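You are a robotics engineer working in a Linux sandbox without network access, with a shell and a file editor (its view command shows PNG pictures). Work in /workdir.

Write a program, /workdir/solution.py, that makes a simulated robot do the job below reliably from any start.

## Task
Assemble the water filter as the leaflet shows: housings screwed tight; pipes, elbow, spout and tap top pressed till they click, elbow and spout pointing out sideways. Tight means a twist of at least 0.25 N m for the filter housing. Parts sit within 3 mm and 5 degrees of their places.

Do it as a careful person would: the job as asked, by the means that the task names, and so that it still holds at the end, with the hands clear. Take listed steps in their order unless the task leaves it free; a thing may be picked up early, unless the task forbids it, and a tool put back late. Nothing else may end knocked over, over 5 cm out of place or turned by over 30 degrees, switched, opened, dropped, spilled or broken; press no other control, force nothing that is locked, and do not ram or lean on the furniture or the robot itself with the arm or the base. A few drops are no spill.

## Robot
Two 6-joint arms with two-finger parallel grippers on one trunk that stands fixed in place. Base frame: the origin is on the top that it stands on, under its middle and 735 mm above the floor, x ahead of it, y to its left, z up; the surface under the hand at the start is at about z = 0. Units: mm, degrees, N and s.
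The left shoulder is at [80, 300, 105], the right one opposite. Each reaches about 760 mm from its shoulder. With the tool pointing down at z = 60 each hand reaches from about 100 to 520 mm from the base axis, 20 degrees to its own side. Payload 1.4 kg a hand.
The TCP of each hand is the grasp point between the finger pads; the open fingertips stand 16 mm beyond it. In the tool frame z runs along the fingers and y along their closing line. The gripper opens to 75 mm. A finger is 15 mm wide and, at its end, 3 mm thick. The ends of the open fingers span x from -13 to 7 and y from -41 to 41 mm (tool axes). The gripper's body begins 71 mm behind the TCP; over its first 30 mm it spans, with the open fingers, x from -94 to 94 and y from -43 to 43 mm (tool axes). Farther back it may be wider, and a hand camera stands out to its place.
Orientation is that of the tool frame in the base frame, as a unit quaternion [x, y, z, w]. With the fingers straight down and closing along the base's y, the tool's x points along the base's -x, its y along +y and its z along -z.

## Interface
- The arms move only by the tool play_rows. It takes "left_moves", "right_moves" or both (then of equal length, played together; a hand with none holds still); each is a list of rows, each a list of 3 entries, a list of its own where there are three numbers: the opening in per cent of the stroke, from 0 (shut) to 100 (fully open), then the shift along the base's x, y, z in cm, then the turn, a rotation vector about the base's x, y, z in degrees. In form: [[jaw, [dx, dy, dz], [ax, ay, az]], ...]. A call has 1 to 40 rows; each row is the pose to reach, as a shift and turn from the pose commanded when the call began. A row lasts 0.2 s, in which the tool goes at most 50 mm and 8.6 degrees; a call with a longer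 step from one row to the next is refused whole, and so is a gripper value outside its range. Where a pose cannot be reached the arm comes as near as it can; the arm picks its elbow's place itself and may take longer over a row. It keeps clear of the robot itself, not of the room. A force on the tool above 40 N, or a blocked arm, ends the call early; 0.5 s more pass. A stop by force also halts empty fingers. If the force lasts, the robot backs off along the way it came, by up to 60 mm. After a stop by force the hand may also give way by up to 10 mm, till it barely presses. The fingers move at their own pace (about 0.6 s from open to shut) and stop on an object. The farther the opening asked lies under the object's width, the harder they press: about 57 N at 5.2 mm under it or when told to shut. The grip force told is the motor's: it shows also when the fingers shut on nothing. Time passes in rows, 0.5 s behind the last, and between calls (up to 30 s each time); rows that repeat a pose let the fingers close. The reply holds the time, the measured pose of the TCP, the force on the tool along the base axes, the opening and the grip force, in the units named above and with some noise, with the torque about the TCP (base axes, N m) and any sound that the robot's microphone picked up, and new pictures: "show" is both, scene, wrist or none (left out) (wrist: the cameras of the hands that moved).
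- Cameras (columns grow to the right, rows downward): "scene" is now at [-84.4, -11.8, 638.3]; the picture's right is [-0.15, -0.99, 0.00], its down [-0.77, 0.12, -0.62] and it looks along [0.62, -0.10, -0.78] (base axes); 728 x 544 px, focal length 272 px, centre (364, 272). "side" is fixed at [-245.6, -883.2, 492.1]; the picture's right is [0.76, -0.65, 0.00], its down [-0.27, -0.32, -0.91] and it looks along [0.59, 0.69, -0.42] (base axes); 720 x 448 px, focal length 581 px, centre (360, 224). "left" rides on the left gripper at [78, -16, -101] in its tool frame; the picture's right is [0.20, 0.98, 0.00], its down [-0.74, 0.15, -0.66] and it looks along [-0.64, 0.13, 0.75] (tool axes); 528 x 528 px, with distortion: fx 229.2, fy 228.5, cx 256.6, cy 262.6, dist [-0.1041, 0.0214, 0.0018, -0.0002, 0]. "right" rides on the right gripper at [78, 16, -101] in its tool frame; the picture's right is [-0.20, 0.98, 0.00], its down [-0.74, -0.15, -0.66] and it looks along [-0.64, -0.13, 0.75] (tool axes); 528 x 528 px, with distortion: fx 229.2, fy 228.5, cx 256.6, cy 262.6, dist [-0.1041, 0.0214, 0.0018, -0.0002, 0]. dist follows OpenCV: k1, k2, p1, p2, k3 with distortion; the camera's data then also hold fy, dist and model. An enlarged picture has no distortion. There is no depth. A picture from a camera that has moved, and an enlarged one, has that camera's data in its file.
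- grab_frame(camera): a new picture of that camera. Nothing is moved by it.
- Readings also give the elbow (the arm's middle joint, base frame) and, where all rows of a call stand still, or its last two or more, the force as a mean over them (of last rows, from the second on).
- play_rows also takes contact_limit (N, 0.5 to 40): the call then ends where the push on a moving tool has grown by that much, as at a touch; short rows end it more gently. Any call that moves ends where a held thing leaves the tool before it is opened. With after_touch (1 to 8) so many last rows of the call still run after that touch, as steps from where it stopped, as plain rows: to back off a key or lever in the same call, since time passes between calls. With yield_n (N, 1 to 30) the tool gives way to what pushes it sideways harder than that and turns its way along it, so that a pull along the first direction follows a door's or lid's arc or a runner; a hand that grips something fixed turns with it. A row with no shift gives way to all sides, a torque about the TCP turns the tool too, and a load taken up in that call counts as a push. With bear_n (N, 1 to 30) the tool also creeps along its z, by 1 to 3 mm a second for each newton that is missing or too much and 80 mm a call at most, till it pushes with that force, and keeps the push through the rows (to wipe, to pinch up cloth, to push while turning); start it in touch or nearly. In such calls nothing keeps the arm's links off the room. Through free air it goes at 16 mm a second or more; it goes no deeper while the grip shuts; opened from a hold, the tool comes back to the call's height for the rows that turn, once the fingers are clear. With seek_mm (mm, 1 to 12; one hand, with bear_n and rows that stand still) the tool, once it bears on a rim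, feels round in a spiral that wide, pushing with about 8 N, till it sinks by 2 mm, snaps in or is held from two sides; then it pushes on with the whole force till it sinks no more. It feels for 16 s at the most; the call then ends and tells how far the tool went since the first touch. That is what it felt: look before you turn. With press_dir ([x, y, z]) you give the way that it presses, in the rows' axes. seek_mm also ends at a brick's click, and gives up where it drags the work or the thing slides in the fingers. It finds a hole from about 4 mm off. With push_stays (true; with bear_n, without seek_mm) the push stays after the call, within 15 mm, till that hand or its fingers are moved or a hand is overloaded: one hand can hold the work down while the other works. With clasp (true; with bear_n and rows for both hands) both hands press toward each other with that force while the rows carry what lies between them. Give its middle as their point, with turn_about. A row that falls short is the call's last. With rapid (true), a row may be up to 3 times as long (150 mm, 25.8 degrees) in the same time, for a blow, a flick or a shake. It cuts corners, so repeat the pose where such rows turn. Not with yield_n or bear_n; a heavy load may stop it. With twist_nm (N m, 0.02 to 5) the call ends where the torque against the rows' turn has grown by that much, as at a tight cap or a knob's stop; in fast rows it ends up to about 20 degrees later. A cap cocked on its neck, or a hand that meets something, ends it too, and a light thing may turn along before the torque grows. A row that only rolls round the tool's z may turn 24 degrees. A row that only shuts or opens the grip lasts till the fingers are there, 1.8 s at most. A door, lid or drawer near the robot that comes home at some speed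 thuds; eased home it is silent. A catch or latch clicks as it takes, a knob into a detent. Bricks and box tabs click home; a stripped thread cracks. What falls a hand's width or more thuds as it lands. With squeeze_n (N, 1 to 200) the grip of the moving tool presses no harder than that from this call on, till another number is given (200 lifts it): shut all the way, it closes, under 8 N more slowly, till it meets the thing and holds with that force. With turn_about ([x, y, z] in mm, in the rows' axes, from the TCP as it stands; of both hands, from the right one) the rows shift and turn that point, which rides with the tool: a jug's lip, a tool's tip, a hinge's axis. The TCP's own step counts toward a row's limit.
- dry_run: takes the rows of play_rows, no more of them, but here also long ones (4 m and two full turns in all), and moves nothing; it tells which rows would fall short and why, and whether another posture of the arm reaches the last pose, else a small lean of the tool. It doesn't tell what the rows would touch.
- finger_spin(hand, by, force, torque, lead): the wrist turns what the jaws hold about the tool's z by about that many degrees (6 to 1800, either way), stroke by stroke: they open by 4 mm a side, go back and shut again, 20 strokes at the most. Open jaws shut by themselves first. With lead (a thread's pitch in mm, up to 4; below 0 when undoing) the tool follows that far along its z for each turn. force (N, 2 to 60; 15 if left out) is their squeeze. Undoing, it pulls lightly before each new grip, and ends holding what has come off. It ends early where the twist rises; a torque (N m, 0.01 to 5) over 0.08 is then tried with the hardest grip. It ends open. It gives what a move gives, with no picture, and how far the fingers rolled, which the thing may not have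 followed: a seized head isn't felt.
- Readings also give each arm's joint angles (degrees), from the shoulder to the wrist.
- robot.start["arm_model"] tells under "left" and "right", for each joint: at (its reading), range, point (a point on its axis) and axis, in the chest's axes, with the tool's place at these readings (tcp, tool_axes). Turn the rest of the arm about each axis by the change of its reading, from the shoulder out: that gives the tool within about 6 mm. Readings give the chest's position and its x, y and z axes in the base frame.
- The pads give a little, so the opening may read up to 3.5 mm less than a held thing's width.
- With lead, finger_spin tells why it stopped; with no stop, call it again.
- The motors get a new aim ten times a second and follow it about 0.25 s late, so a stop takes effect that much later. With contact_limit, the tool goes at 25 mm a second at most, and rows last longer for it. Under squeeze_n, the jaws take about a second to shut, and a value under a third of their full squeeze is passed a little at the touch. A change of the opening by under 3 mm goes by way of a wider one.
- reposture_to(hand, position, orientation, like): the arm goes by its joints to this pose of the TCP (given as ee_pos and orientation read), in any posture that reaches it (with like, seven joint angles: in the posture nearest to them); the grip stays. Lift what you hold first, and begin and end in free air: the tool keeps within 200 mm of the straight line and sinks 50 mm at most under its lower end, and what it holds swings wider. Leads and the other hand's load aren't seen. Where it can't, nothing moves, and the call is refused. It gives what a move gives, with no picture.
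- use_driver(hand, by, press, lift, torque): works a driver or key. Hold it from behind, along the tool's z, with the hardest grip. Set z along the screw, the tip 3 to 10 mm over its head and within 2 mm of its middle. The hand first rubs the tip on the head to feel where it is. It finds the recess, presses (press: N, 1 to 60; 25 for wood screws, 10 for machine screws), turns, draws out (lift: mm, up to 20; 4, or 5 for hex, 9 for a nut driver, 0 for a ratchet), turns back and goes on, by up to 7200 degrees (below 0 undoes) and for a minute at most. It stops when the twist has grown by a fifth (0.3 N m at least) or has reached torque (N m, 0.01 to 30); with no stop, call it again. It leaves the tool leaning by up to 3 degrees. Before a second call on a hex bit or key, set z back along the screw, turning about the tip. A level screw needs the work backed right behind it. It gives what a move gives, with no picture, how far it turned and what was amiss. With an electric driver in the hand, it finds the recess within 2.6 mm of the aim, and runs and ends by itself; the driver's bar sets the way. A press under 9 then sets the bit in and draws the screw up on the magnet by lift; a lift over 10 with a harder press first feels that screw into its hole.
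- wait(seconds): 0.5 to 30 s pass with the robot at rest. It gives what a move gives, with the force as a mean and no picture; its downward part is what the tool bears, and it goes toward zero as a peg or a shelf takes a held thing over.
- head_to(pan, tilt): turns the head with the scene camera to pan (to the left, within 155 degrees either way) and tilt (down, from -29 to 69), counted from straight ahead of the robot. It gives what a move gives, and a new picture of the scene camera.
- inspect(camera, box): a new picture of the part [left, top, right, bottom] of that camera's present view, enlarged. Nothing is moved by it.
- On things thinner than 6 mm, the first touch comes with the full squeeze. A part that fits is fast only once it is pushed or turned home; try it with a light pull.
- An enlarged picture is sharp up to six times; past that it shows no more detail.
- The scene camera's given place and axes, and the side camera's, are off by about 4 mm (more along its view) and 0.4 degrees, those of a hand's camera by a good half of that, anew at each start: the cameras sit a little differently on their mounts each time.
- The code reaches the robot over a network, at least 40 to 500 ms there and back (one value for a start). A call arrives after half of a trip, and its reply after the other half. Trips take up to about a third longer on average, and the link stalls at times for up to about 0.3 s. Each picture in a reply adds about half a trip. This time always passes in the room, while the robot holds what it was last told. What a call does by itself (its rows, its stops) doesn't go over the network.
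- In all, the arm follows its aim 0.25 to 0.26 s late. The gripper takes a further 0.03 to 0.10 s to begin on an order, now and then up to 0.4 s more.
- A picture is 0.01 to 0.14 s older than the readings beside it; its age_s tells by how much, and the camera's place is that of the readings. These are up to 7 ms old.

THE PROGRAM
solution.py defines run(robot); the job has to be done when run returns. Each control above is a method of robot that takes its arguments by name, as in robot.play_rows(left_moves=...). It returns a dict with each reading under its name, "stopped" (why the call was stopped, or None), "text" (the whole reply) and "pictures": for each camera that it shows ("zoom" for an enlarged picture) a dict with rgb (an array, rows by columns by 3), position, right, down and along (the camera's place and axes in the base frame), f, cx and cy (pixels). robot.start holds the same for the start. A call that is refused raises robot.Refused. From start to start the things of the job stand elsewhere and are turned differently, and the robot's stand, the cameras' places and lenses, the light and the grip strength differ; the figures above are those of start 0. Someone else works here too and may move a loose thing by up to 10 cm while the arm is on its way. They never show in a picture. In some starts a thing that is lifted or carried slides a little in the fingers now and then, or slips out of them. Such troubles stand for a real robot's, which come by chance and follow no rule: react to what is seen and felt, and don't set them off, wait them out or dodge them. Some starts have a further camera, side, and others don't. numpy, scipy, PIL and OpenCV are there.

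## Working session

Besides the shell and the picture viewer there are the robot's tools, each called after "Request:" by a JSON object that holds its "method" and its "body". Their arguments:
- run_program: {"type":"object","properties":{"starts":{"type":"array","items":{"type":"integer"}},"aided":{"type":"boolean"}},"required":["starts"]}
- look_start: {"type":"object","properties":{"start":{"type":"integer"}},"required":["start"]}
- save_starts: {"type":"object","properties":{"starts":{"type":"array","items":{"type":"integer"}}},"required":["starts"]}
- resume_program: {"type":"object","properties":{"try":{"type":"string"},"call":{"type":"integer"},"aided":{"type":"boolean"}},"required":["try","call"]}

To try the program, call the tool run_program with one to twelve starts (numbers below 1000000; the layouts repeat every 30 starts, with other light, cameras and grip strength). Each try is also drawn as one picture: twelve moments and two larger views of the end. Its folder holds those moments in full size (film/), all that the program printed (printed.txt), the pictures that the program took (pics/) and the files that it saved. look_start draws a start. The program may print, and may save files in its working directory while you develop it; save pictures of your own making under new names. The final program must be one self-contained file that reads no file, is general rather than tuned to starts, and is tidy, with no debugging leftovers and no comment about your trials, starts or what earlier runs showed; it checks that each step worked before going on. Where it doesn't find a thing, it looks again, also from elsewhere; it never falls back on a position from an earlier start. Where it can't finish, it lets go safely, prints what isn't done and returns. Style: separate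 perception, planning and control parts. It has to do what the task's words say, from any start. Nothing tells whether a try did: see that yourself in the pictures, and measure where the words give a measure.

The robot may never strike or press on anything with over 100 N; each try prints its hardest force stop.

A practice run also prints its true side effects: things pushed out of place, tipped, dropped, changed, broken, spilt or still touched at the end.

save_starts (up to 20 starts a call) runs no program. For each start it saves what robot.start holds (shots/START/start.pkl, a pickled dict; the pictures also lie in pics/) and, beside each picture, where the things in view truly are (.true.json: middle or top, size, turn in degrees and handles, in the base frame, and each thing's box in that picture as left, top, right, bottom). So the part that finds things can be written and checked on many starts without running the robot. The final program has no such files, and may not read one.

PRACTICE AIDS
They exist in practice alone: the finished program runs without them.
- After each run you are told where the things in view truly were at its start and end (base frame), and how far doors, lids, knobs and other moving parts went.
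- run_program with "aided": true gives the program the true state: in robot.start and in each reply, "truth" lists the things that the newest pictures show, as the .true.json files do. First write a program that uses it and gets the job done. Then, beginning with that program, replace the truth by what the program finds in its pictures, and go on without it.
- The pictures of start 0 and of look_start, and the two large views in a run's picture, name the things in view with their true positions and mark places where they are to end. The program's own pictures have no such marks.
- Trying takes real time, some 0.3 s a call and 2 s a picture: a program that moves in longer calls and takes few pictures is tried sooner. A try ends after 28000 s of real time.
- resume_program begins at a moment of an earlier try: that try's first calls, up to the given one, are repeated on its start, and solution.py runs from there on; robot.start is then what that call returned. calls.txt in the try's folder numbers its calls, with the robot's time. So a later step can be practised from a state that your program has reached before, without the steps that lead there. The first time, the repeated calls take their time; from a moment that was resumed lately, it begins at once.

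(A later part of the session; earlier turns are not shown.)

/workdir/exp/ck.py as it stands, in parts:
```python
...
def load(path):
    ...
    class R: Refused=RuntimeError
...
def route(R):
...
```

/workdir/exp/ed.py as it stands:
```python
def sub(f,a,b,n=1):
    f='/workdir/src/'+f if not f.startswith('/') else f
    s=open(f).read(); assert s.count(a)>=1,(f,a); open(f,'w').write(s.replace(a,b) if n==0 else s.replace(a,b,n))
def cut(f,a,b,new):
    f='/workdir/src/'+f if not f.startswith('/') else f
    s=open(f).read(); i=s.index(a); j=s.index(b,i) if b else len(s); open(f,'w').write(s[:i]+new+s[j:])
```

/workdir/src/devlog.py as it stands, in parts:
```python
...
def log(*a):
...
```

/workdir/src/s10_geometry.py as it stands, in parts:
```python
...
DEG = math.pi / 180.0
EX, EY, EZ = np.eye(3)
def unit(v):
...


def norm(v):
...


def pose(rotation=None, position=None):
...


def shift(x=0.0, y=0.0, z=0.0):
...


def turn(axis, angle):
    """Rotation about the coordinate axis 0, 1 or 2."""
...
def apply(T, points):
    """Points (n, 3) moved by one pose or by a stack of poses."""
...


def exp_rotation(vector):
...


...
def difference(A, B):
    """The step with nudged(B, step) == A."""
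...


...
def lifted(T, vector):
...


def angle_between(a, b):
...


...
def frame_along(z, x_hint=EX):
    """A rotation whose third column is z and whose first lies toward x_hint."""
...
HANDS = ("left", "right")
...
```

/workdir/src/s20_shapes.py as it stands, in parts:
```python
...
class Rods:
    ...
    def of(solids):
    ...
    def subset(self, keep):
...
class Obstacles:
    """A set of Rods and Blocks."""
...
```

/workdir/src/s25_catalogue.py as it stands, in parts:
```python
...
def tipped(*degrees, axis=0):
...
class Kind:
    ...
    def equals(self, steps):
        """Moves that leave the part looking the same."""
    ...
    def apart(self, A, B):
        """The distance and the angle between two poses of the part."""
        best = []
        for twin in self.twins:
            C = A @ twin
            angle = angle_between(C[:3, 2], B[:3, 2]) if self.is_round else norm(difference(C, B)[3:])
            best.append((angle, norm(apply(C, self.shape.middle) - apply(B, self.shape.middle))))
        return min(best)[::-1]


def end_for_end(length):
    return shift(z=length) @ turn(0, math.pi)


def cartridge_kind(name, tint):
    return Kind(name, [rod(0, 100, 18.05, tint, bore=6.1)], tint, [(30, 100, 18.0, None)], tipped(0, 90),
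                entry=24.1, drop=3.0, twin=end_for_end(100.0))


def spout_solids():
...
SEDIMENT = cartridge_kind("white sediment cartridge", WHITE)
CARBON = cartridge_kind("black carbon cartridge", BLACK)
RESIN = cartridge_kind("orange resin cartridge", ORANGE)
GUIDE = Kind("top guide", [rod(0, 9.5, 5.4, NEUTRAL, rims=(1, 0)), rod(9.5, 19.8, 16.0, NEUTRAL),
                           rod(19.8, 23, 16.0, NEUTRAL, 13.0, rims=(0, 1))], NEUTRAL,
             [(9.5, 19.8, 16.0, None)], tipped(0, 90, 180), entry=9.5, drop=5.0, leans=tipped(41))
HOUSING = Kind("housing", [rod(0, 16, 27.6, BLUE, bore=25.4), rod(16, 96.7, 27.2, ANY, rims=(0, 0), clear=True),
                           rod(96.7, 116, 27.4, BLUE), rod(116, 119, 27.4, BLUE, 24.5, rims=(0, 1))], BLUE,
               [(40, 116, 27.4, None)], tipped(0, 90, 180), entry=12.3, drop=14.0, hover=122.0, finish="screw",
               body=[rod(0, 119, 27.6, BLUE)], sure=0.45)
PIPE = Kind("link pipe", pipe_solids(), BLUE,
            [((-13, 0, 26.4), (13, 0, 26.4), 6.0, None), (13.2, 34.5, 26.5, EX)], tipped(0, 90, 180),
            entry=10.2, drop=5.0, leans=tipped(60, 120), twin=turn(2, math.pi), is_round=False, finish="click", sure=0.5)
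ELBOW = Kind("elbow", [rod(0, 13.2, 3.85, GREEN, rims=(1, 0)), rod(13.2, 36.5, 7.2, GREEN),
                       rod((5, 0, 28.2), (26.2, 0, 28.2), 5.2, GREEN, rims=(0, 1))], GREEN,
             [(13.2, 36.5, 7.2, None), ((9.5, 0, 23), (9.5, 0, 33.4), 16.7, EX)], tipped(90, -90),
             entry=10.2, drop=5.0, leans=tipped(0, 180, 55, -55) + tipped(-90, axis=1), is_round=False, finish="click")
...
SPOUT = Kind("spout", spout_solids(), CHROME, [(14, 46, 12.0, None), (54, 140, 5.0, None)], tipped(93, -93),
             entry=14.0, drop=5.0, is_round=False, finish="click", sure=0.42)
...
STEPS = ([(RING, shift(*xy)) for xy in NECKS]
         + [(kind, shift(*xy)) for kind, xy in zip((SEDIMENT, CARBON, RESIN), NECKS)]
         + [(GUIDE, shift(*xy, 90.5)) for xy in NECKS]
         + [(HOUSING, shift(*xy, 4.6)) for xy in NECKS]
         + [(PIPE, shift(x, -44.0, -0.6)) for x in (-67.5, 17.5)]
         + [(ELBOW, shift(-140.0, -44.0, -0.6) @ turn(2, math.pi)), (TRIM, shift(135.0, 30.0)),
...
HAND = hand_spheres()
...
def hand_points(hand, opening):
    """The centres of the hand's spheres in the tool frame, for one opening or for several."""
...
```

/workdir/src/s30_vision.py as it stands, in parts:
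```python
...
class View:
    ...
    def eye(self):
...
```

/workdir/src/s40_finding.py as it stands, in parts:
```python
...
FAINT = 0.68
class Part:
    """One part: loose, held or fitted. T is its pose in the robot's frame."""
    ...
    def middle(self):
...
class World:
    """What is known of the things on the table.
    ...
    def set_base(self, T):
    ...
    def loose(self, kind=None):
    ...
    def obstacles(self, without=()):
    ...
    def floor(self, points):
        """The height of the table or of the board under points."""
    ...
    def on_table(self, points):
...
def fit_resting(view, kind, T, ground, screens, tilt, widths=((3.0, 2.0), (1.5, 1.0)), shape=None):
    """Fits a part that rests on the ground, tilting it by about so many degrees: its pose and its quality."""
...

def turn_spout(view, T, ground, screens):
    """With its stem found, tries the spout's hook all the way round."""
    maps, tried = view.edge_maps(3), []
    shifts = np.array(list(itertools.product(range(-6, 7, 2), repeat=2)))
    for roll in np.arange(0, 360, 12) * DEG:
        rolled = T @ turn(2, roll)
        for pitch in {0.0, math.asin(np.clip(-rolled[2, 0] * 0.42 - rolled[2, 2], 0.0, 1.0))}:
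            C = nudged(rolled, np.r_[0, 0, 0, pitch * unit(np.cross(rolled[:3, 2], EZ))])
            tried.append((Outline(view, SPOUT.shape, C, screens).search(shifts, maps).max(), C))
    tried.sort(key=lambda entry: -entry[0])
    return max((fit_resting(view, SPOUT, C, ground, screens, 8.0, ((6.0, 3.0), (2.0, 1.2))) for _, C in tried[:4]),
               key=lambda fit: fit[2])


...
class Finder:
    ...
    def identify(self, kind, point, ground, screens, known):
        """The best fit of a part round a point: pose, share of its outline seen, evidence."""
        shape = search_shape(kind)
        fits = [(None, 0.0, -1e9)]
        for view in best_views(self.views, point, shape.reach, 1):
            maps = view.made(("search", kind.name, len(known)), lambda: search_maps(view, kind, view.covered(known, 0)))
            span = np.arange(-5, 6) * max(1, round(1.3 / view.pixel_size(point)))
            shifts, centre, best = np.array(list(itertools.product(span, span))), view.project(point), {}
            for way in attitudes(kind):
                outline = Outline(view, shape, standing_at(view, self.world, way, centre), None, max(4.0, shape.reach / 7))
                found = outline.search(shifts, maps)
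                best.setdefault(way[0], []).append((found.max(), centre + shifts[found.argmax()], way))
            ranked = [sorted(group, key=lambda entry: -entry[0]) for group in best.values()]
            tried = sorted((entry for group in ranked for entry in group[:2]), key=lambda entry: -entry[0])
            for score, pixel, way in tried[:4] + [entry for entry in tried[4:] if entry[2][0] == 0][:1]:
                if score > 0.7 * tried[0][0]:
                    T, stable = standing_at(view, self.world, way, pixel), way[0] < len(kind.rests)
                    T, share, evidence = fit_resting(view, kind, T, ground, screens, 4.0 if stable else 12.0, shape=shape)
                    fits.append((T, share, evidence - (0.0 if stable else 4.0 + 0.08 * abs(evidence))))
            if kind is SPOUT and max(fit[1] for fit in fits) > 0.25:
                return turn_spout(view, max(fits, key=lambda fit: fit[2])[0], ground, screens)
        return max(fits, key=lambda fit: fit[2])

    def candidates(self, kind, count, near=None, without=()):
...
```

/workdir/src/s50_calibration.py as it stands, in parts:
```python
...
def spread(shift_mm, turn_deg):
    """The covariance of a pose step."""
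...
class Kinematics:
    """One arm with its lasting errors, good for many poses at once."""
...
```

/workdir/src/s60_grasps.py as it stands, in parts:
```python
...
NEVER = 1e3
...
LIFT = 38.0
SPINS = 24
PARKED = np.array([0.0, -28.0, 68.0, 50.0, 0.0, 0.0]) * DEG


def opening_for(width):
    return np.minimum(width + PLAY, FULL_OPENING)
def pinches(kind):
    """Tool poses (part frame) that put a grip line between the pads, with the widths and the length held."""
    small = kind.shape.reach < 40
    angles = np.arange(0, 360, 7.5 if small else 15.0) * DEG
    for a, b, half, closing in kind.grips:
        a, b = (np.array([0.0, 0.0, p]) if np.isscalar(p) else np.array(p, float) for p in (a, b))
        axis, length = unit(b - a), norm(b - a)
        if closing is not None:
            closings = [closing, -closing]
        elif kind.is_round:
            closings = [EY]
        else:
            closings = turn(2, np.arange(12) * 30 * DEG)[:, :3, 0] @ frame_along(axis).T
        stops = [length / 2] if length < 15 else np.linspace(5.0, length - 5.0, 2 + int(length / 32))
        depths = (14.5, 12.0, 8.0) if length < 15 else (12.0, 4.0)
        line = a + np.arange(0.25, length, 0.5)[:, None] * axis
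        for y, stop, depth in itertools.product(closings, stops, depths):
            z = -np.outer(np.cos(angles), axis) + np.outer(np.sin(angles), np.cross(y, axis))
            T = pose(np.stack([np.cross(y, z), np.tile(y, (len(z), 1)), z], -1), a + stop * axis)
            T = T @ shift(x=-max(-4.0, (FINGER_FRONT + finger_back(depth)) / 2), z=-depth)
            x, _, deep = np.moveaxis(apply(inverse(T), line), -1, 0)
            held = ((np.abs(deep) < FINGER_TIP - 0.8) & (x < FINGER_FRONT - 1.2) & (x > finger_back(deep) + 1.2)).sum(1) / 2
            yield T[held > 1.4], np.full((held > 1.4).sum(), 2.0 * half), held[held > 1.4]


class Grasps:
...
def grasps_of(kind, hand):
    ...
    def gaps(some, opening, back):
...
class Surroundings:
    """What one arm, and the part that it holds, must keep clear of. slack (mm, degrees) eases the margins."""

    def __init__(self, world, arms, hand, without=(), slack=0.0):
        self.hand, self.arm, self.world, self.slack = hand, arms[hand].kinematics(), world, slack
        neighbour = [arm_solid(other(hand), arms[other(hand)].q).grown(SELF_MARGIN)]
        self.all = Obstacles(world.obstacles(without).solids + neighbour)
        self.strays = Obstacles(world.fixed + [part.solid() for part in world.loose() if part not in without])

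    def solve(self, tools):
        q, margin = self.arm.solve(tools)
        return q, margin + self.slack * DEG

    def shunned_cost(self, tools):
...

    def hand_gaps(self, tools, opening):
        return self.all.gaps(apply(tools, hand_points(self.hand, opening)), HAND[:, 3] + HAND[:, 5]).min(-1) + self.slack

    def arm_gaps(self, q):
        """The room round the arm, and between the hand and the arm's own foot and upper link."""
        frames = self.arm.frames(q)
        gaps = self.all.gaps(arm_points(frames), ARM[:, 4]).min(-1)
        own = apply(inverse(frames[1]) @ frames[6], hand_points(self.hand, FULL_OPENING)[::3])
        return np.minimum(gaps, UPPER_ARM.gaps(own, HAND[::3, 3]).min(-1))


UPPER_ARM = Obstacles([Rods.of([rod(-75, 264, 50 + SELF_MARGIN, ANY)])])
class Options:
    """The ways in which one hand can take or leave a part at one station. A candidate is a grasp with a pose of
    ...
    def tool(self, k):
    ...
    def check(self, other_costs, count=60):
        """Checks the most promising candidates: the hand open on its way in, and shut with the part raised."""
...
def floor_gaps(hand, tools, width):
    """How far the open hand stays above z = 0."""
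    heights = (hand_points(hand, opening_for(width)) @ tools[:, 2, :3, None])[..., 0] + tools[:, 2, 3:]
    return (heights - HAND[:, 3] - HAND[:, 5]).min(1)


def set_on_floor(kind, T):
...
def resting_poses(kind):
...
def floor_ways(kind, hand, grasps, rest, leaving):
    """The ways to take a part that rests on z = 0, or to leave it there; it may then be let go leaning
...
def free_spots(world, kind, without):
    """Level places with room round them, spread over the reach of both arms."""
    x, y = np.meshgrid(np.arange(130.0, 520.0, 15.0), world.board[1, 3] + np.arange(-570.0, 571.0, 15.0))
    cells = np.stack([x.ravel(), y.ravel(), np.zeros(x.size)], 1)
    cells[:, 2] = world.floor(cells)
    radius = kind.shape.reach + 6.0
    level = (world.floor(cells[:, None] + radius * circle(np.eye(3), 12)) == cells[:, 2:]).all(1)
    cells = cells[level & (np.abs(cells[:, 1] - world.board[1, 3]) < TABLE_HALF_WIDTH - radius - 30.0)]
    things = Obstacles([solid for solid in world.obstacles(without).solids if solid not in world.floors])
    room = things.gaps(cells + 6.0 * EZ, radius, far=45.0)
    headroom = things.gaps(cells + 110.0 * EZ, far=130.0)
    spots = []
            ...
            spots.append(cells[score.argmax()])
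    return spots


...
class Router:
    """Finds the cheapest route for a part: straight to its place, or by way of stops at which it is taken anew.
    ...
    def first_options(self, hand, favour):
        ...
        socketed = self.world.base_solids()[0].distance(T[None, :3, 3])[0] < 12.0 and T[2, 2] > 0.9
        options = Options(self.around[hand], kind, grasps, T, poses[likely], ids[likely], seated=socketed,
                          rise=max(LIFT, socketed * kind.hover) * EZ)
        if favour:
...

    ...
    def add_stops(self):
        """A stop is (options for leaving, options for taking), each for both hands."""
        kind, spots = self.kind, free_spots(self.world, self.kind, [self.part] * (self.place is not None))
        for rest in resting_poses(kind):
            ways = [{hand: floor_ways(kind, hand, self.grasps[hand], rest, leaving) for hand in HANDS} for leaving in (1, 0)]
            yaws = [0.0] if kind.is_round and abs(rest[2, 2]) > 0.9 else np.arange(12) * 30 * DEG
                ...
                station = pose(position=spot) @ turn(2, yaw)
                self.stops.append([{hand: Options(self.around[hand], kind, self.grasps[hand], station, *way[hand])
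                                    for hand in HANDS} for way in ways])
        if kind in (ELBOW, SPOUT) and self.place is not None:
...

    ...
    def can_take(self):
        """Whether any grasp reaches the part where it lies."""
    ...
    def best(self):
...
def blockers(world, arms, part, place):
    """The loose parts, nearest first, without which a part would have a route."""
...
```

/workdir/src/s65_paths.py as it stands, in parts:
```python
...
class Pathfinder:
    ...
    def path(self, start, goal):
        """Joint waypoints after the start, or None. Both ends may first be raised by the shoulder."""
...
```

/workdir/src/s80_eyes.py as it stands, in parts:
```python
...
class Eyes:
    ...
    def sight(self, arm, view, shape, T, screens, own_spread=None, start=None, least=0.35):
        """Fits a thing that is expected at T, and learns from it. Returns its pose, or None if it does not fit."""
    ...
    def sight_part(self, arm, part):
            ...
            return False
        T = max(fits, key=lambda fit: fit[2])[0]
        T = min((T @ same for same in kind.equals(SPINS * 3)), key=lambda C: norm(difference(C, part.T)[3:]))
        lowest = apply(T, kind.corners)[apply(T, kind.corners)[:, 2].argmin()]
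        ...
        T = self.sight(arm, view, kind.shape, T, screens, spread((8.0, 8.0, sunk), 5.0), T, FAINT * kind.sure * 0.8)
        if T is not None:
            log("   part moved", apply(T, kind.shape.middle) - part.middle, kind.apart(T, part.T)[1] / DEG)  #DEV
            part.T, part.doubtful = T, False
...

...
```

```bash
cd /workdir && python3 - <<'E'
import sys; sys.path.insert(0,'exp')
from ed import *
sub('s25_catalogue.py','''        return min(best)[::-1]

''','''        return min(best)[::-1]

    def levelled(self, T):
        """The pose turned about the part's middle to the nearest way of lying on a flat top."""
        up, ups = T[2, :3], (np.array(self.rests)[:, None] @ self.twins)[..., 2, :3].reshape(-1, 3)
        if self.is_round:
            ups = np.c_[np.outer(norm(ups[:, :2]), unit(up[:2] + 1e-9)), ups[:, 2]]
        nearest = ups[(ups @ up).argmax()]
        rotation = exp_rotation(unit(np.cross(nearest, up)) * angle_between(nearest, up))
        return T @ pose(rotation, self.shape.middle - rotation @ self.shape.middle)

''')
sub('s25_catalogue.py','[(9.5, 19.8, 16.0, None)], tipped(0, 90, 180), entry=9.5, drop=5.0, leans=tipped(41))','[(9.5, 19.8, 16.0, None)], tipped(0, 41.5, 90, 180), entry=9.5, drop=5.0)')
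cut('s25_catalogue.py','             [(13.2, 36.5, 7.2, None), ((9.5','TRIM = ','''             [(13.2, 36.5, 7.2, None), ((9.5, 0, 23), (9.5, 0, 33.4), 16.7, EX), (1.0, 11.0, 3.85, EX),
              ((11, 0, 28.2), (25.5, 0, 28.2), 5.2, EZ), ((-3.5, 0, 18.25), (3.5, 0, 18.25), 18.25, EZ)],
             [turn(0, side * 90 * DEG) @ turn(2, side * -4.4 * DEG) for side in (1, -1)] + tipped(180),
             entry=10.2, drop=5.0, leans=tipped(0, 55, -55) + tipped(-90, axis=1), is_round=False, finish="click")
''')
sub('s25_catalogue.py','''[((-13, 0, 26.4), (13, 0, 26.4), 6.0, None), (13.2, 34.5, 26.5, EX)], tipped(0, 90, 180),''','''[((-13, 0, 26.4), (13, 0, 26.4), 6.0, None), (13.2, 34.5, 26.5, EX)]
            + [((x - 3.5, 0, 17.25), (x + 3.5, 0, 17.25), 17.25, EZ) for x in (-20, 20)], tipped(0, 90, 180),''')
sub('s40_finding.py','''def turn_spout(''','''def level_if_it_fits(view, kind, fit, ground, screens):
    """A fit in which the part lies flat, unless the one given is clearly better."""
    if fit[0] is None or kind.apart(kind.levelled(fit[0]), fit[0])[1] > 22 * DEG:
        return fit
    T, share, evidence = fit_resting(view, kind, kind.levelled(fit[0]), ground, screens, 0.3)
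    return (T, max(share, fit[1]), max(evidence, fit[2])) if share > 0.9 * fit[1] else fit


def turn_spout(''')
sub('s40_finding.py','''            if kind is SPOUT and max(fit[1] for fit in fits) > 0.25:
                return turn_spout(view, max(fits, key=lambda fit: fit[2])[0], ground, screens)
        return max(fits, key=lambda fit: fit[2])
''','''            fit = max(fits, key=lambda fit: fit[2])
            if kind is SPOUT and fit[1] > 0.25:
                fit = turn_spout(view, fit[0], ground, screens)
            return level_if_it_fits(view, kind, fit, ground, screens) if fit[1] > 0.25 else fit
        return fits[0]
''')
cut('s80_eyes.py','        T = max(fits, key=lambda fit: fit[2])[0]\n','        if T is not None:\n            log("   part moved"','''        T = level_if_it_fits(small, kind, max(fits, key=lambda fit: fit[2]), world.obstacles([part]), screens)[0]
        T = min((T @ same for same in kind.equals(SPINS * 3)), key=lambda C: norm(difference(C, part.T)[3:]))
        lowest = apply(T, kind.corners)[apply(T, kind.corners)[:, 2].argmin()]
        sunk = 0.7 if abs(lowest[2] - world.floor(lowest)) < 1.0 else 2.5
        tilt = 0.7 if sunk < 1.0 and kind.apart(kind.levelled(T), T)[1] < 1.0 * DEG else 5.0
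        log("   tilt", tilt, kind.apart(kind.levelled(T), T)[1] / DEG)  #DEV
        T = self.sight(arm, view, kind.shape, T, screens, spread((8.0, 8.0, sunk), (tilt, tilt, 5.0)), T, FAINT * kind.sure * 0.8)
''')
# planner slack
sub('s60_grasps.py','''    """What one arm, and the part that it holds, must keep clear of. slack (mm, degrees) eases the margins."""

    def __init__(self, world, arms, hand, without=(), slack=0.0):
        self.hand, self.arm, self.world, self.slack = hand, arms[hand].kinematics(), world, slack
''','''    """What one arm, and the part that it holds, must keep clear of. slack eases the margins, in mm and in degrees."""

    def __init__(self, world, arms, hand, without=(), slack=0.0):
        self.hand, self.arm, self.world, self.slack = hand, arms[hand].kinematics(), world, np.full(2, slack)
''')
sub('s60_grasps.py','''    def solve(self, tools):
        q, margin = self.arm.solve(tools)
        return q, margin + self.slack * DEG
''','''    def eased(self, millimetres, degrees):
        twin = copy.copy(self)
        twin.slack = self.slack + (millimetres, degrees)
        return twin

    def solve(self, tools):
        q, margin = self.arm.solve(tools)
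        return q, margin + self.slack[1] * DEG
''')
sub('s60_grasps.py','.min(-1) + self.slack\n','.min(-1) + self.slack[0]\n')
sub('s60_grasps.py','options = Options(self.around[hand], kind, grasps, T, poses[likely], ids[likely], seated=socketed,\n                          rise=max(LIFT, socketed * kind.hover) * EZ)','options = Options(self.around[hand].eased(1.0, 0.0), kind, grasps, T, poses[likely], ids[likely], seated=socketed,\n                          rise=max(LIFT, socketed * kind.hover) * EZ)')
sub('s60_grasps.py','''        kind, spots = self.kind, free_spots(self.world, self.kind, [self.part] * (self.place is not None))
''','''        kind, spots = self.kind, free_spots(self.world, self.kind, [self.part] * (self.place is not None))
        arounds = [self.around, {hand: around.eased(0.0, -4.0) for hand, around in self.around.items()}]
''')
sub('s60_grasps.py','''{hand: Options(self.around[hand], kind, self.grasps[hand], station, *way[hand])
                                    for hand in HANDS} for way in ways])''','''{hand: Options(around[hand], kind, self.grasps[hand], station, *way[hand])
                                    for hand in HANDS} for way, around in zip(ways, arounds)])''')
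E
cat > exp/plan2.py <<'E'
"""closed-loop planning with noise on synthetic layouts: plan2.py step first count"""
from ck import *
K={k.name:k for k,_ in STEPS}
class A:
    def __init__(s,h): s.hand,s.q=h,PARKED
    def kinematics(s): return Kinematics(s.hand,np.eye(4),np.zeros(6))
def world(s):
    board,B,parts=pickle.load(open(f'/workdir/exp/world{s}.pkl','rb')); W=World(board); W.parts=[Part(K[n],T) for n,T in parts]; W.set_base(B); return W
def on_floor(W,kind,R,xy):
    T=set_on_floor(kind,pose(R[:3,:3])@pose(position=-kind.shape.middle)); m=np.r_[xy,0.]
    return lifted(T,np.r_[xy,W.floor(m)])
def free(W,kind,T,without=(),gap=2.):
    P=apply(T,kind.hull); ob=Obstacles([s for s in W.obstacles(without).solids if s not in W.floors])
    return ob.gaps(P).min()>gap and np.ptp(W.floor(P))==0 and W.on_table(P).all()
def synth(seed,step):
    rng=np.random.default_rng(seed); W=world(seed%10); yb=W.board[1,3]; parts=W.parts; W.parts=[]
    if seed>=10:
        W.base=None
        while True:
            B=shift(rng.uniform(245,545),yb+rng.uniform(-80,100),48.7)@turn(2,rng.uniform(0,2*math.pi) if rng.random()<.6 else rng.choice([0,math.pi])+rng.normal()*.2)
            P=apply(B,np.array(list(itertools.product(np.linspace(-165,165,12),np.linspace(-70,70,6),(-25,0)))))
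            if W.obstacles().gaps(P).min()>4: break
        W.set_base(B)
    todo=[k for k,_ in STEPS[step:]]
    for k,pl in STEPS[:step]:
        p=Part(k,W.base@pl); p.place=pl; W.parts.append(p)
    for k in todo:
        old=[p for p in parts if p.kind is k]
        if seed<10 and old: parts.remove(old[0]); W.parts.append(old[0]); continue
        for _ in range(999):
            left=k in (SEDIMENT,CARBON,RESIN,GUIDE,HOUSING)
            xy=np.array([rng.uniform(135,545),yb+(rng.uniform(-30,500) if left else rng.uniform(-510,30))])
            rests=k.rests[:2] if k is ELBOW else k.rests
            T=on_floor(W,k,turn(2,rng.uniform(0,6.28))@rests[rng.integers(len(rests))],xy)
            if free(W,k,T): W.parts.append(Part(k,T)); break
    return W,rng
def simulate(W,rng,step,verbose=False):
    arms={h:A(h) for h in HANDS}; kind,place=STEPS[step]; d=''
    for n in range(9):
        choices=[(p,W.base@place) for p in W.loose(kind)]
        routes=[(p,Router(W,arms,p,g).best()) for p,g in choices]; routes=[r for r in routes if r[1] is not None]
        if not routes:
            for p,g in choices:
                for b in blockers(W,arms,p,g):
                    leg=Router(W,arms,b,None).best()
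                    if leg is not None: routes=[(b,leg)]; d+='B:'+b.kind.name[:4]; break
                if routes: break
        if not routes:
            p=choices[0][0]
            return False,d+(' Xroute' if Router(W,arms,p,W.base@place).can_take() else ' Xtake')+f' {p.middle.round()} up{p.T[2,:3].round(1)} yb{W.board[1,3]:.0f}'
        p,leg=min(routes,key=lambda r:r[1].cost)
        if verbose and p.kind is kind: print(route(Router(W,arms,p,W.base@place)))
        tl=lambda T:angle_between((T@leg.T)[:3,2],-EZ)/DEG
        d+=f" {leg.hand[0].upper()}{leg.cost:.0f}({tl(leg.source):.0f}>{tl(leg.target):.0f}{'S'*leg.seated})"
        if leg.final: return True,d
        W.shunned.append(leg.target@leg.T)
        if leg.seated: p.T=lifted(leg.target,2.0*EZ)@turn(2,rng.normal()*3*DEG)
        else:
            m=apply(leg.target,p.kind.shape.middle)
            p.T=on_floor(W,p.kind,turn(2,rng.normal()*3*DEG)@p.kind.levelled(leg.target),m[:2]+rng.normal(size=2)*2)
    return False,d+' Xloop'
if __name__=='__main__':
    step,first,count=map(int,sys.argv[1:4]); bad=0; t0=time.time(); legs=[]
    for seed in range(first,first+count):
        W,rng=synth(seed,step); ok,d=simulate(W,rng,step,len(sys.argv)>4 and sys.argv[4]=='v'); bad+=not ok; legs.append(d.count('('))
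        if not ok or legs[-1]>3 or len(sys.argv)>4: print(seed,f"base {W.base[:2,3].round()} yaw {math.atan2(W.base[1,0],W.base[0,0])/DEG:.0f}",d,flush=True)
    print(STEPS[step][0].name,'bad',bad,'of',count,'legs',np.bincount(legs),f'{time.time()-t0:.0f}s')
E
cd exp; python3 -c "
from ck import *
print([r[2,:3].round(3).tolist() for r in ELBOW.rests])"; (python3 plan2.py 14 0 40 > /tmp/a.txt &  python3 plan2.py 13 0 40 > /tmp/b.txt; wait; cat /tmp/a.txt /tmp/b.txt)
```

```text
[[-0.077, 0.997, 0.0], [-0.077, -0.997, 0.0], [0.0, 0.0, -1.0]]
0 base [ 315. -148.] yaw 166  R56(44>45) R43(23>50) L31(19>90S) L9(67>67S)
9 base [249.  -7.] yaw -18  Xroute [ 312. -463.    7.] up[-0.  1. -0.] yb3
10 base [286. -54.] yaw 5  Xroute [ 444. -162.   18.] up[-0.1 -1.   0. ] yb-98
16 base [452.  48.] yaw 7  Xroute [ 293. -139.   18.] up[-0.1  1.   0. ] yb-45
17 base [309.  88.] yaw -140  Xroute [ 437. -403.    6.] up[-0.1  1.   0. ] yb99
20 base [329. -95.] yaw -172  R42(4>4) R31(30>55) L19(45>34) L8(3>90S)
21 base [308. 173.] yaw -166  Xroute [ 404. -173.   18.] up[-0.1 -1.   0. ] yb99
23 base [ 453. -168.] yaw 41  Xroute [ 278. -679.    6.] up[-0.1  1.   0. ] yb-204
25 base [246. 151.] yaw -154  Xroute [380. 113.  18.] up[-0.1 -1.   0. ] yb196
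28 base [501.  79.] yaw -177  Xroute [270. -37.  18.] up[-0.1  1.   0. ] yb0
30 base [ 316. -101.] yaw -147  R45(9>9) L34(23>57) L22(38>31) L10(27>90S)
32 base [293. 123.] yaw 116  Xroute [417. 115.  18.] up[-0.1 -1.   0. ] yb100
33 base [ 353. -147.] yaw 73  Xroute [ 347. -583.   18.] up[-0.1  1.   0. ] yb-204
39 base [396.  20.] yaw 110  Xroute [ 405. -392.   18.] up[-0.1  1.   0. ] yb3
elbow bad 11 of 40 legs [11  3  8 15  3] 67s
13 base [ 504. -130.] yaw -165  Xroute [ 169. -477.   17.] up[ 0.  0. -1.] yb-204
15 base [453. 263.] yaw 16  Xroute [481. -14.  29.] up[ 0.  0. -1.] yb196
16 base [452.  48.] yaw 7  Xroute [ 297. -405.   18.] up[0. 1. 0.] yb-45
17 base [309.  88.] yaw -140  Xroute [ 437. -403.    6.] up[0. 1. 0.] yb99
18 base [365.  49.] yaw 30  Xroute [ 145. -111.   17.] up[ 0.  0. -1.] yb0
21 base [308. 173.] yaw -166  Xroute [ 404. -173.   29.] up[ 0.  0. -1.] yb99
24 base [ 344. -104.] yaw -178  Xroute [ 382. -584.   17.] up[ 0.  0. -1.] yb-97
25 base [246. 151.] yaw -154  Xroute [ 449. -305.   17.] up[ 0.  0. -1.] yb196
30 base [ 316. -101.] yaw -147  Xroute [ 456. -140.   29.] up[ 0.  0. -1.] yb-98
31 base [257.  28.] yaw -8  Xroute [ 424. -298.   18.] up[0. 1. 0.] yb99
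32 base [293. 123.] yaw 116  Xroute [417. 115.  29.] up[ 0.  0. -1.] yb100
34 base [246. -20.] yaw -126  Xroute [ 333. -181.   18.] up[0. 1. 0.] yb-97
35 base [346. 199.] yaw 17  Xroute [135. -69.  17.] up[ 0.  0. -1.] yb196
link pipe bad 13 of 40 legs [13 21  5  1] 20s
```

```bash
cd /workdir/exp && cat > plan3.py <<'E'
from plan2 import *
step=int(sys.argv[1])
for seed in map(int,sys.argv[2:]):
    W,rng=synth(seed,step); kind,place=STEPS[step]; arms={h:A(h) for h in HANDS}; p=W.loose(kind)[0]
    R=Router(W,arms,p,W.base@place); out=[]
    for h in HANDS:
        o=R.last[h]; g=R.grasps[h]; n0=len(o.cost)
        while not o.checked.all(): o.check(np.zeros(len(g)),250)
        ok=np.nonzero(o.cost<NEVER)[0]; tl=np.array([angle_between(o.tool(k)[:3,2],-EZ)/DEG for k in ok])
        out.append(f"{h} {n0}>{len(ok)} "+str({int(w):(int(tl[g.width[o.ids[ok]]==w].min()),int(tl[g.width[o.ids[ok]]==w].max())) for w in np.unique(g.width[o.ids[ok]])}))
    print(seed,f"base {W.base[:2,3].round()} yaw {math.atan2(W.base[1,0],W.base[0,0])/DEG:.0f} place {(W.base@place)[:2,3].round()}",*out)
E
python3 plan3.py 14 0 9 10 16 17 20 21 23 25 28 30 32 33 39; python3 plan3.py 13 0 3 6 7 9 13 15 16 17 18 21 24 25 30 31 32 34 35
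```

```text
0 base [ 315. -148.] yaw 166 place [ 461. -139.] left 174>10 {14: (37, 67), 33: (66, 66)} right 152>13 {14: (8, 67)}
9 base [249.  -7.] yaw -18 place [102.  -7.] left 164>12 {33: (1, 14)} right 187>24 {14: (29, 66), 33: (37, 67)}
10 base [286. -54.] yaw 5 place [ 151. -111.] left 162>25 {14: (0, 37), 33: (7, 14)} right 187>33 {14: (0, 59), 33: (37, 45)}
16 base [452.  48.] yaw 7 place [318. -12.] left 130>55 {14: (7, 67), 33: (0, 14)} right 94>34 {14: (29, 67), 33: (37, 67)}
17 base [309.  88.] yaw -140 place [388. 212.] left 161>34 {14: (0, 67), 33: (37, 67)} right 165>3 {14: (52, 67)}
20 base [329. -95.] yaw -172 place [461. -32.] left 155>25 {10: (90, 90), 14: (29, 67), 33: (37, 67)} right 168>9 {14: (29, 67)}
21 base [308. 173.] yaw -166 place [433. 249.] left 170>62 {14: (0, 67), 33: (0, 67)} right 157>0 {}
23 base [ 453. -168.] yaw 41 place [ 376. -293.] left 141>0 {} right 120>23 {14: (29, 67), 33: (7, 14)}
25 base [246. 151.] yaw -154 place [353. 251.] left 162>59 {14: (0, 67), 33: (7, 67)} right 163>0 {}
28 base [501.  79.] yaw -177 place [638. 131.] left 168>6 {14: (45, 67)} right 112>0 {}
30 base [ 316. -101.] yaw -147 place [409.  13.] left 155>25 {10: (90, 90), 14: (29, 67), 33: (37, 67)} right 117>8 {14: (29, 67)}
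32 base [293. 123.] yaw 116 place [394.  17.] left 162>16 {14: (7, 67), 33: (14, 14)} right 166>42 {14: (7, 59)}
33 base [ 353. -147.] yaw 73 place [ 353. -294.] left 153>0 {} right 177>48 {14: (0, 52), 33: (7, 7)}
39 base [396.  20.] yaw 110 place [485. -96.] left 180>3 {14: (52, 67)} right 110>0 {}
0 base [ 315. -148.] yaw 166 place [ 309. -101.] left 284>50 {12: (29, 58), 53: (36, 66)} right 326>10 {12: (38, 52), 53: (6, 6)}
3 base [ 320. -143.] yaw 1 place [ 338. -186.] left 524>0 {} right 360>90 {12: (29, 53), 53: (7, 59)}
6 base [273. -55.] yaw 166 place [266.  -8.] left 252>28 {53: (37, 59)} right 346>2 {12: (38, 38)}
7 base [277.  11.] yaw 2 place [296. -32.] left 308>0 {} right 264>50 {12: (30, 53), 53: (37, 67)}
9 base [249.  -7.] yaw -18 place [252. -55.] left 244>4 {12: (47, 53)} right 362>66 {12: (30, 53), 53: (37, 67)}
13 base [ 504. -130.] yaw -165 place [476. -92.] left 488>52 {12: (33, 58), 53: (37, 67)} right 350>6 {12: (41, 52)}
15 base [453. 263.] yaw 16 place [482. 226.] left 324>6 {12: (41, 52)} right 390>4 {12: (52, 75)}
16 base [452.  48.] yaw 7 place [475.   6.] left 366>0 {} right 434>30 {12: (41, 75), 53: (37, 52)}
17 base [309.  88.] yaw -140 place [268. 111.] left 354>68 {12: (29, 46), 53: (37, 67)} right 348>6 {12: (41, 52)}
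18 base [365.  49.] yaw 30 place [402.  20.] left 334>0 {} right 350>74 {12: (41, 75), 53: (14, 52)}
21 base [308. 173.] yaw -166 place [280. 211.] left 388>106 {12: (29, 52), 53: (7, 67)} right 478>0 {}
24 base [ 344. -104.] yaw -178 place [325. -60.] left 300>60 {12: (29, 58), 53: (37, 67)} right 282>8 {12: (41, 52), 53: (7, 7)}
25 base [246. 151.] yaw -154 place [211. 183.] left 470>22 {12: (29, 41), 53: (37, 37)} right 350>0 {}
30 base [ 316. -101.] yaw -147 place [277. -74.] left 330>72 {12: (29, 52), 53: (37, 67)} right 366>24 {12: (41, 52), 53: (7, 30)}
31 base [257.  28.] yaw -8 place [268. -18.] left 266>4 {12: (41, 52)} right 326>64 {12: (30, 75), 53: (37, 67)}
32 base [293. 123.] yaw 116 place [325. 158.] left 318>16 {12: (41, 58), 53: (7, 14)} right 466>0 {}
34 base [246. -20.] yaw -126 place [200.  -8.] left 328>64 {12: (30, 52), 53: (37, 75)} right 358>30 {12: (41, 52), 53: (7, 30)}
35 base [346. 199.] yaw 17 place [376. 162.] left 290>8 {12: (41, 52), 53: (7, 7)} right 468>36 {12: (41, 75), 53: (45, 67)}
```

```bash
cd /workdir/exp && cat > plan4.py <<'E'
from ck import *
for kind in (PIPE,ELBOW):
    g=grasps_of(kind,'left'); print(kind.name,len(g))
    S=[]
    for r,rest in enumerate(resting_poses(kind)):
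        S.append([set(floor_ways(kind,'left',g,rest,l)[1].tolist()) for l in (0,1)])
        print(' rest',r,rest[2,:3],[len(s) for s in S[-1]])
    for a in range(len(S)):
        for b in range(len(S)):
            if a!=b:
                both=sorted(S[a][0]&S[b][1])
                print('  ',a,'>',b,len(both),sorted({(int(g.width[k]),int(angle_between(g.T[k][:3,2],-EZ)/DEG+.5),'camup' if g.T[k][2,0]>0 else 'camdown') for k in both}))
E
python3 plan4.py
```

```text
link pipe 1340
 rest 0 [0. 0. 1.] [248, 324]
 rest 1 [0. 1. 0.] [144, 558]
 rest 2 [ 0.  0. -1.] [84, 204]
   0 > 1 62 [(53, 8, 'camup'), (53, 15, 'camdown'), (53, 15, 'camup'), (53, 22, 'camup'), (53, 23, 'camdown'), (53, 30, 'camdown'), (53, 30, 'camup'), (53, 38, 'camdown'), (53, 38, 'camup'), (53, 45, 'camdown'), (53, 45, 'camup'), (53, 53, 'camdown')]
   0 > 2 0 []
   1 > 0 0 []
   1 > 2 0 []
   2 > 0 0 []
   2 > 1 8 [(53, 135, 'camup'), (53, 143, 'camdown'), (53, 143, 'camup'), (53, 150, 'camdown')]
elbow 1324
 rest 0 [-0.1  1.   0. ] [66, 247]
 rest 1 [-0.1 -1.   0. ] [66, 246]
 rest 2 [ 0.  0. -1.] [220, 287]
   0 > 1 0 []
   0 > 2 3 [(7, 112, 'camup'), (7, 120, 'camup'), (7, 128, 'camdown')]
   1 > 0 0 []
   1 > 2 3 [(7, 112, 'camup'), (7, 120, 'camup'), (7, 128, 'camdown')]
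   2 > 0 30 [(7, 128, 'camup'), (7, 135, 'camdown'), (7, 135, 'camup'), (7, 143, 'camdown'), (7, 143, 'camup'), (7, 150, 'camdown'), (7, 150, 'camup'), (7, 158, 'camdown'), (7, 165, 'camdown'), (14, 135, 'camup'), (14, 143, 'camdown'), (14, 143, 'camup'), (14, 150, 'camdown'), (14, 150, 'camup'), (14, 158, 'camdown'), (33, 135, 'camup'), (33, 143, 'camup'), (33, 150, 'camdown'), (33, 150, 'camup'), (33, 158, 'camdown'), (33, 165, 'camdown')]
   2 > 1 29 [(7, 128, 'camup'), (7, 135, 'camdown'), (7, 135, 'camup'), (7, 143, 'camdown'), (7, 143, 'camup'), (7, 150, 'camdown'), (7, 150, 'camup'), (7, 158, 'camdown'), (7, 165, 'camdown'), (14, 135, 'camup'), (14, 143, 'camdown'), (14, 143, 'camup'), (14, 150, 'camdown'), (14, 150, 'camup'), (14, 158, 'camdown'), (33, 135, 'camup'), (33, 143, 'camup'), (33, 150, 'camdown'), (33, 150, 'camup'), (33, 158, 'camdown')]
```

```bash
cd /workdir/exp && cat > plan5.py <<'E'
from ck import *
for kind,w,r in ((PIPE,53,1),(ELBOW,33.4,0),(ELBOW,33.4,1)):
  for hand in HANDS[:1]:
    g=grasps_of(kind,hand); rest=resting_poses(kind)[r]; g=g.subset(np.abs(g.width-w)<.1)
    tools=rest@g.T; gaps=floor_gaps(hand,tools,g.width); gu=floor_gaps(hand,resting_poses(PIPE)[0]@g.T,g.width); out={}
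    for k in range(len(g)):
        if tools[k,2,2]<0 and g.T[k][2,2]<0.01:
            key=(int(angle_between(tools[k,:3,2],-EZ)/DEG+.5)*(1 if tools[k,2,0]>0 else -1)); out.setdefault(key,[]).append((round(gaps[k],1),round(gu[k],1),round(g.cost[k],1)))
    print(kind.name,r)
    for k in sorted(out):
        if abs(k)<56: print('  ',k,[tuple(map(float,x)) for x in sorted(set(out[k]),reverse=True)])
E
python3 plan5.py
```

```text
link pipe 1
   -52 [(-12.5, 17.7, 1.8), (-12.5, 6.4, 1.0), (-18.9, 12.6, 1.2), (-18.9, 1.3, 0.9)]
   -45 [(-2.5, 3.7, 1.7), (-2.5, -7.6, 1.0), (-9.6, -0.5, 1.3), (-9.6, -11.8, 1.0)]
   -37 [(-2.0, -10.1, 1.6), (-2.0, -21.4, 1.1), (-9.6, -13.3, 1.3), (-9.6, -24.6, 1.0)]
   -30 [(-1.5, -23.4, 1.5), (-1.5, -34.7, 1.1), (-9.4, -25.7, 1.3), (-9.4, -37.0, 1.1)]
   -23 [(-0.8, -36.2, 1.5), (-0.8, -47.5, 1.2), (-8.9, -37.4, 1.3), (-8.9, -48.7, 1.1)]
   -15 [(-0.0, -48.1, 1.5), (-0.0, -59.4, 1.2), (-8.3, -48.2, 1.3), (-8.3, -59.5, 1.1)]
   -7 [(0.8, -58.9, 1.4), (0.8, -70.2, 1.2), (-7.4, -58.0, 1.2), (-7.4, -69.3, 1.1)]
   0 [(1.7, -70.5, 1.4), (1.7, -76.5, 1.3), (1.7, -81.8, 1.2), (1.7, -87.8, 1.2), (-6.3, -68.5, 1.2), (-6.3, -78.5, 1.1), (-6.3, -79.8, 1.1), (-6.3, -89.8, 1.0)]
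   8 [(1.0, -60.7, 1.3), (1.0, -72.0, 1.2), (-6.7, -63.7, 1.1), (-6.7, -75.0, 1.0)]
   15 [(0.3, -43.8, 1.3), (0.3, -55.1, 1.1), (-6.9, -47.8, 1.1), (-6.9, -59.1, 0.9)]
   23 [(-0.2, -26.0, 1.3), (-0.2, -37.3, 1.0), (-6.8, -30.9, 1.0), (-6.8, -42.2, 0.9)]
   30 [(-0.7, -7.8, 1.4), (-0.7, -19.1, 0.9), (-6.6, -13.5, 1.0), (-6.6, -24.8, 0.9)]
   38 [(-5.4, 10.6, 1.5), (-5.4, -0.7, 0.8), (-10.5, 4.2, 1.0), (-10.5, -7.1, 0.9)]
   45 [(-19.4, 20.6, 1.7), (-19.4, 9.3, 0.8), (-23.6, 13.5, 0.9), (-23.6, 2.2, 0.9)]
   53 [(-33.2, 21.1, 1.7), (-33.2, 9.8, 0.8), (-36.4, 13.5, 0.9), (-36.4, 2.2, 0.9)]
elbow 0
   -53 [(-11.5, 17.9, 2.4), (-13.7, 16.4, 1.7), (-17.1, 14.0, 1.6)]
   -45 [(-2.0, 3.7, 2.3), (-4.3, 2.4, 1.7), (-8.0, 0.5, 1.6)]
   -38 [(-1.4, -10.5, 2.3), (-3.9, -11.4, 1.6), (-7.8, -12.8, 1.6)]
   -30 [(-0.7, -24.2, 2.2), (-3.3, -24.7, 1.6), (-7.4, -25.7, 1.6)]
   -23 [(-0.0, -37.3, 2.1), (-2.6, -37.5, 1.6), (-6.8, -37.9, 1.6)]
   -16 [(0.7, -49.5, 1.9), (-1.9, -49.4, 1.6), (-6.1, -49.2, 1.6)]
   -9 [(1.5, -60.7, 1.6), (-1.1, -60.2, 1.6), (-5.2, -59.5, 1.6)]
   -4 [(2.3, -77.0, 1.6), (-0.2, -77.8, 1.5), (-4.2, -79.0, 1.4)]
   4 [(2.3, -72.6, 1.6), (-0.2, -71.8, 1.6), (-4.2, -70.6, 1.6)]
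   9 [(1.5, -60.9, 1.6), (-0.9, -62.0, 1.5), (-4.7, -63.7, 1.4)]
   16 [(0.7, -43.6, 1.9), (-1.5, -45.1, 1.5), (-5.0, -47.3, 1.4)]
   23 [(-0.1, -25.6, 2.1), (-2.1, -27.3, 1.5), (-5.3, -30.0, 1.4)]
   30 [(-0.8, -7.2, 2.2), (-2.5, -9.1, 1.6), (-5.4, -12.2, 1.5)]
   38 [(-6.5, 11.5, 2.2), (-8.0, 9.3, 1.6), (-10.4, 5.9, 1.5)]
   45 [(-20.7, 21.6, 2.2), (-21.9, 19.3, 1.6), (-23.9, 15.6, 1.5)]
   53 [(-34.8, 22.2, 2.4), (-35.7, 19.8, 1.7), (-37.1, 15.8, 1.5)]
elbow 1
   -53 [(-9.1, 17.9, 2.4), (-11.2, 16.4, 1.7), (-14.6, 14.0, 1.6)]
   -45 [(-2.0, 3.7, 2.3), (-4.3, 2.4, 1.7), (-8.0, 0.5, 1.6)]
   -38 [(-1.4, -10.5, 2.3), (-3.9, -11.4, 1.6), (-7.8, -12.8, 1.6)]
   -30 [(-0.7, -24.2, 2.2), (-3.3, -24.7, 1.6), (-7.4, -25.7, 1.6)]
   -23 [(-0.0, -37.3, 2.1), (-2.6, -37.5, 1.6), (-6.8, -37.9, 1.6)]
   -16 [(0.7, -49.5, 1.9), (-1.9, -49.4, 1.6), (-6.1, -49.2, 1.6)]
   -9 [(1.5, -60.7, 1.6), (-1.1, -60.2, 1.6), (-5.2, -59.5, 1.6)]
   -4 [(2.3, -77.0, 1.6), (-0.2, -77.8, 1.5), (-4.2, -79.0, 1.4)]
   4 [(2.3, -72.6, 1.6), (-0.2, -71.8, 1.6), (-4.2, -70.6, 1.6)]
   9 [(1.5, -60.9, 1.6), (-0.9, -62.0, 1.5), (-4.7, -63.7, 1.4)]
   16 [(0.7, -43.6, 1.9), (-1.5, -45.1, 1.5), (-5.0, -47.3, 1.4)]
   23 [(-0.1, -25.6, 2.1), (-2.1, -27.3, 1.5), (-5.3, -30.0, 1.4)]
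   30 [(-0.8, -7.2, 2.2), (-2.5, -9.1, 1.6), (-5.4, -12.2, 1.5)]
   38 [(-6.5, 11.5, 2.2), (-8.0, 9.3, 1.6), (-10.4, 5.9, 1.5)]
   45 [(-20.7, 21.6, 2.2), (-21.9, 19.3, 1.6), (-23.9, 15.6, 1.5)]
   53 [(-34.8, 22.2, 2.4), (-35.7, 19.8, 1.7), (-37.1, 15.8, 1.5)]
```

```bash
cd /workdir && python3 - <<'E'
from PIL import Image
a=Image.open('start0/pics/000_side.png'); print(a.size)
a.crop((200,0,620,330)).resize((1260,990),Image.LANCZOS).save('v/m.png')
E
```

```text
(720, 448)
```

View /workdir/v/m.png

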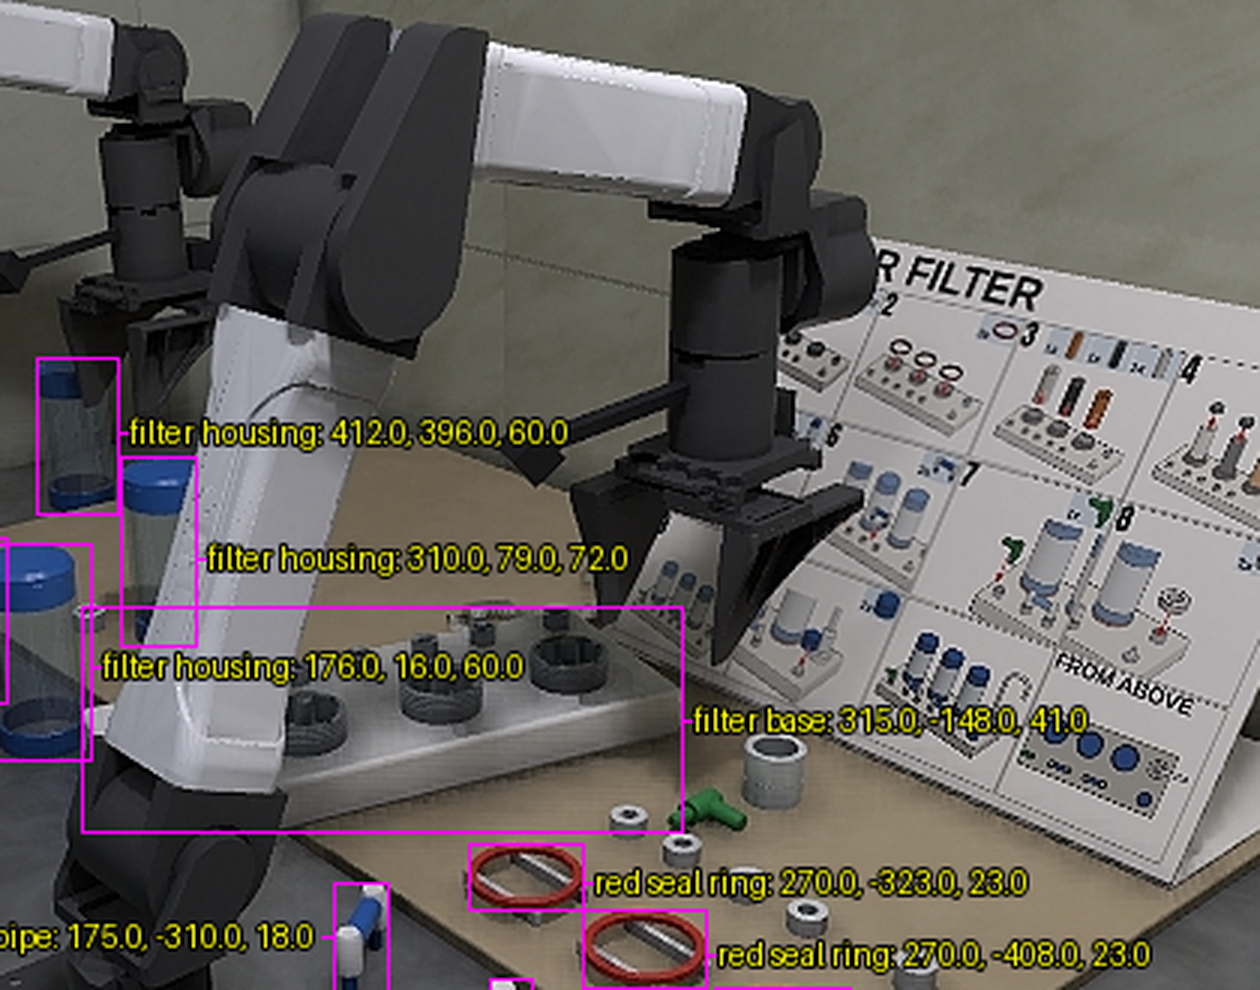

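```bash
cd /workdir && python3 - <<'E'
import sys; sys.path.insert(0,'exp')
from ed import *
sub('s60_grasps.py','''PARKED = np.array([0.0, -28.0, 68.0, 50.0, 0.0, 0.0]) * DEG
''','''PARKED = np.array([0.0, -28.0, 68.0, 50.0, 0.0, 0.0]) * DEG
# The fingertips may brush the table: plans take their spheres to be this much higher over it than they are.
BRUSH = 2.8 * (HAND[:, 2] > 0.0)
''')
sub('s60_grasps.py','''        self.all = Obstacles(world.obstacles(without).solids + neighbour)
''','''        self.all = Obstacles(world.obstacles(without).solids + neighbour)
        self.floors, self.things = Obstacles(world.floors), Obstacles(s for s in self.all.solids if s not in world.floors)
''')
cut('s60_grasps.py','    def hand_gaps(self, tools, opening):','    def arm_gaps','''    def hand_gaps(self, tools, opening):
        points, radii = apply(tools, hand_points(self.hand, opening)), HAND[:, 3] + HAND[:, 5]
        gaps = np.minimum(self.things.gaps(points, radii), self.floors.gaps(points + BRUSH[:, None] * EZ, radii))
        return gaps.min(-1) + self.slack[0]

    def above_floor(self, tool, opening):
        """A pose of the tool, raised if need be till the hand no more than touches the table, and whether it was."""
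        gap = self.floors.gaps(apply(tool, hand_points(self.hand, opening)), HAND[:, 3]).min()
        return lifted(tool, np.clip(-0.5 - gap, 0.0, 8.0) * EZ), gap < 1.0

''')
sub('s60_grasps.py','return (heights - HAND[:, 3] - HAND[:, 5]).min(1)','return (heights + BRUSH - HAND[:, 3] - HAND[:, 5]).min(1)')
sub('s60_grasps.py','''            closings = turn(2, np.arange(12) * 30 * DEG)[:, :3, 0] @ frame_along(axis).T''','''            closings = turn(2, np.arange(0, 360, 15 if kind is PIPE else 30) * DEG)[:, :3, 0] @ frame_along(axis).T''')
sub('s60_grasps.py','''    things = Obstacles([solid for solid in world.obstacles(without).solids if solid not in world.floors])''','''    things = Obstacles(solid for solid in world.obstacles(without).solids if solid not in world.floors)''')
E
cd exp; (python3 plan2.py 14 0 40 > /tmp/a.txt &  python3 plan2.py 13 0 40 > /tmp/b.txt; wait; cat /tmp/a.txt /tmp/b.txt)
```

```text
20 base [329. -95.] yaw -172  R40(9>9) L30(45>45) L19(30>49) L8(4>90S)
25 base [246. 151.] yaw -154  L36(9>9) L25(45>45S) L14(8>8S) L3(38>38S)
28 base [501.  79.] yaw -177  Xroute [270. -37.  18.] up[-0.1  1.   0. ] yb0
32 base [293. 123.] yaw 116  L39(4>4) R30(38>52S) L19(15>15S) R5(38>37S)
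39 base [396.  20.] yaw 110  Xroute [ 405. -392.   18.] up[-0.1  1.   0. ] yb3
elbow bad 2 of 40 legs [ 2  3 15 17  3] 66s
15 base [453. 263.] yaw 16  R32(22>22) R23(30>42) L12(45>45) L2(27>27S)
25 base [246. 151.] yaw -154  R27(30>42) L21(0>0) L12(45>45) L2(17>17S)
link pipe bad 0 of 40 legs [ 0 23 11  4  2] 42s
```

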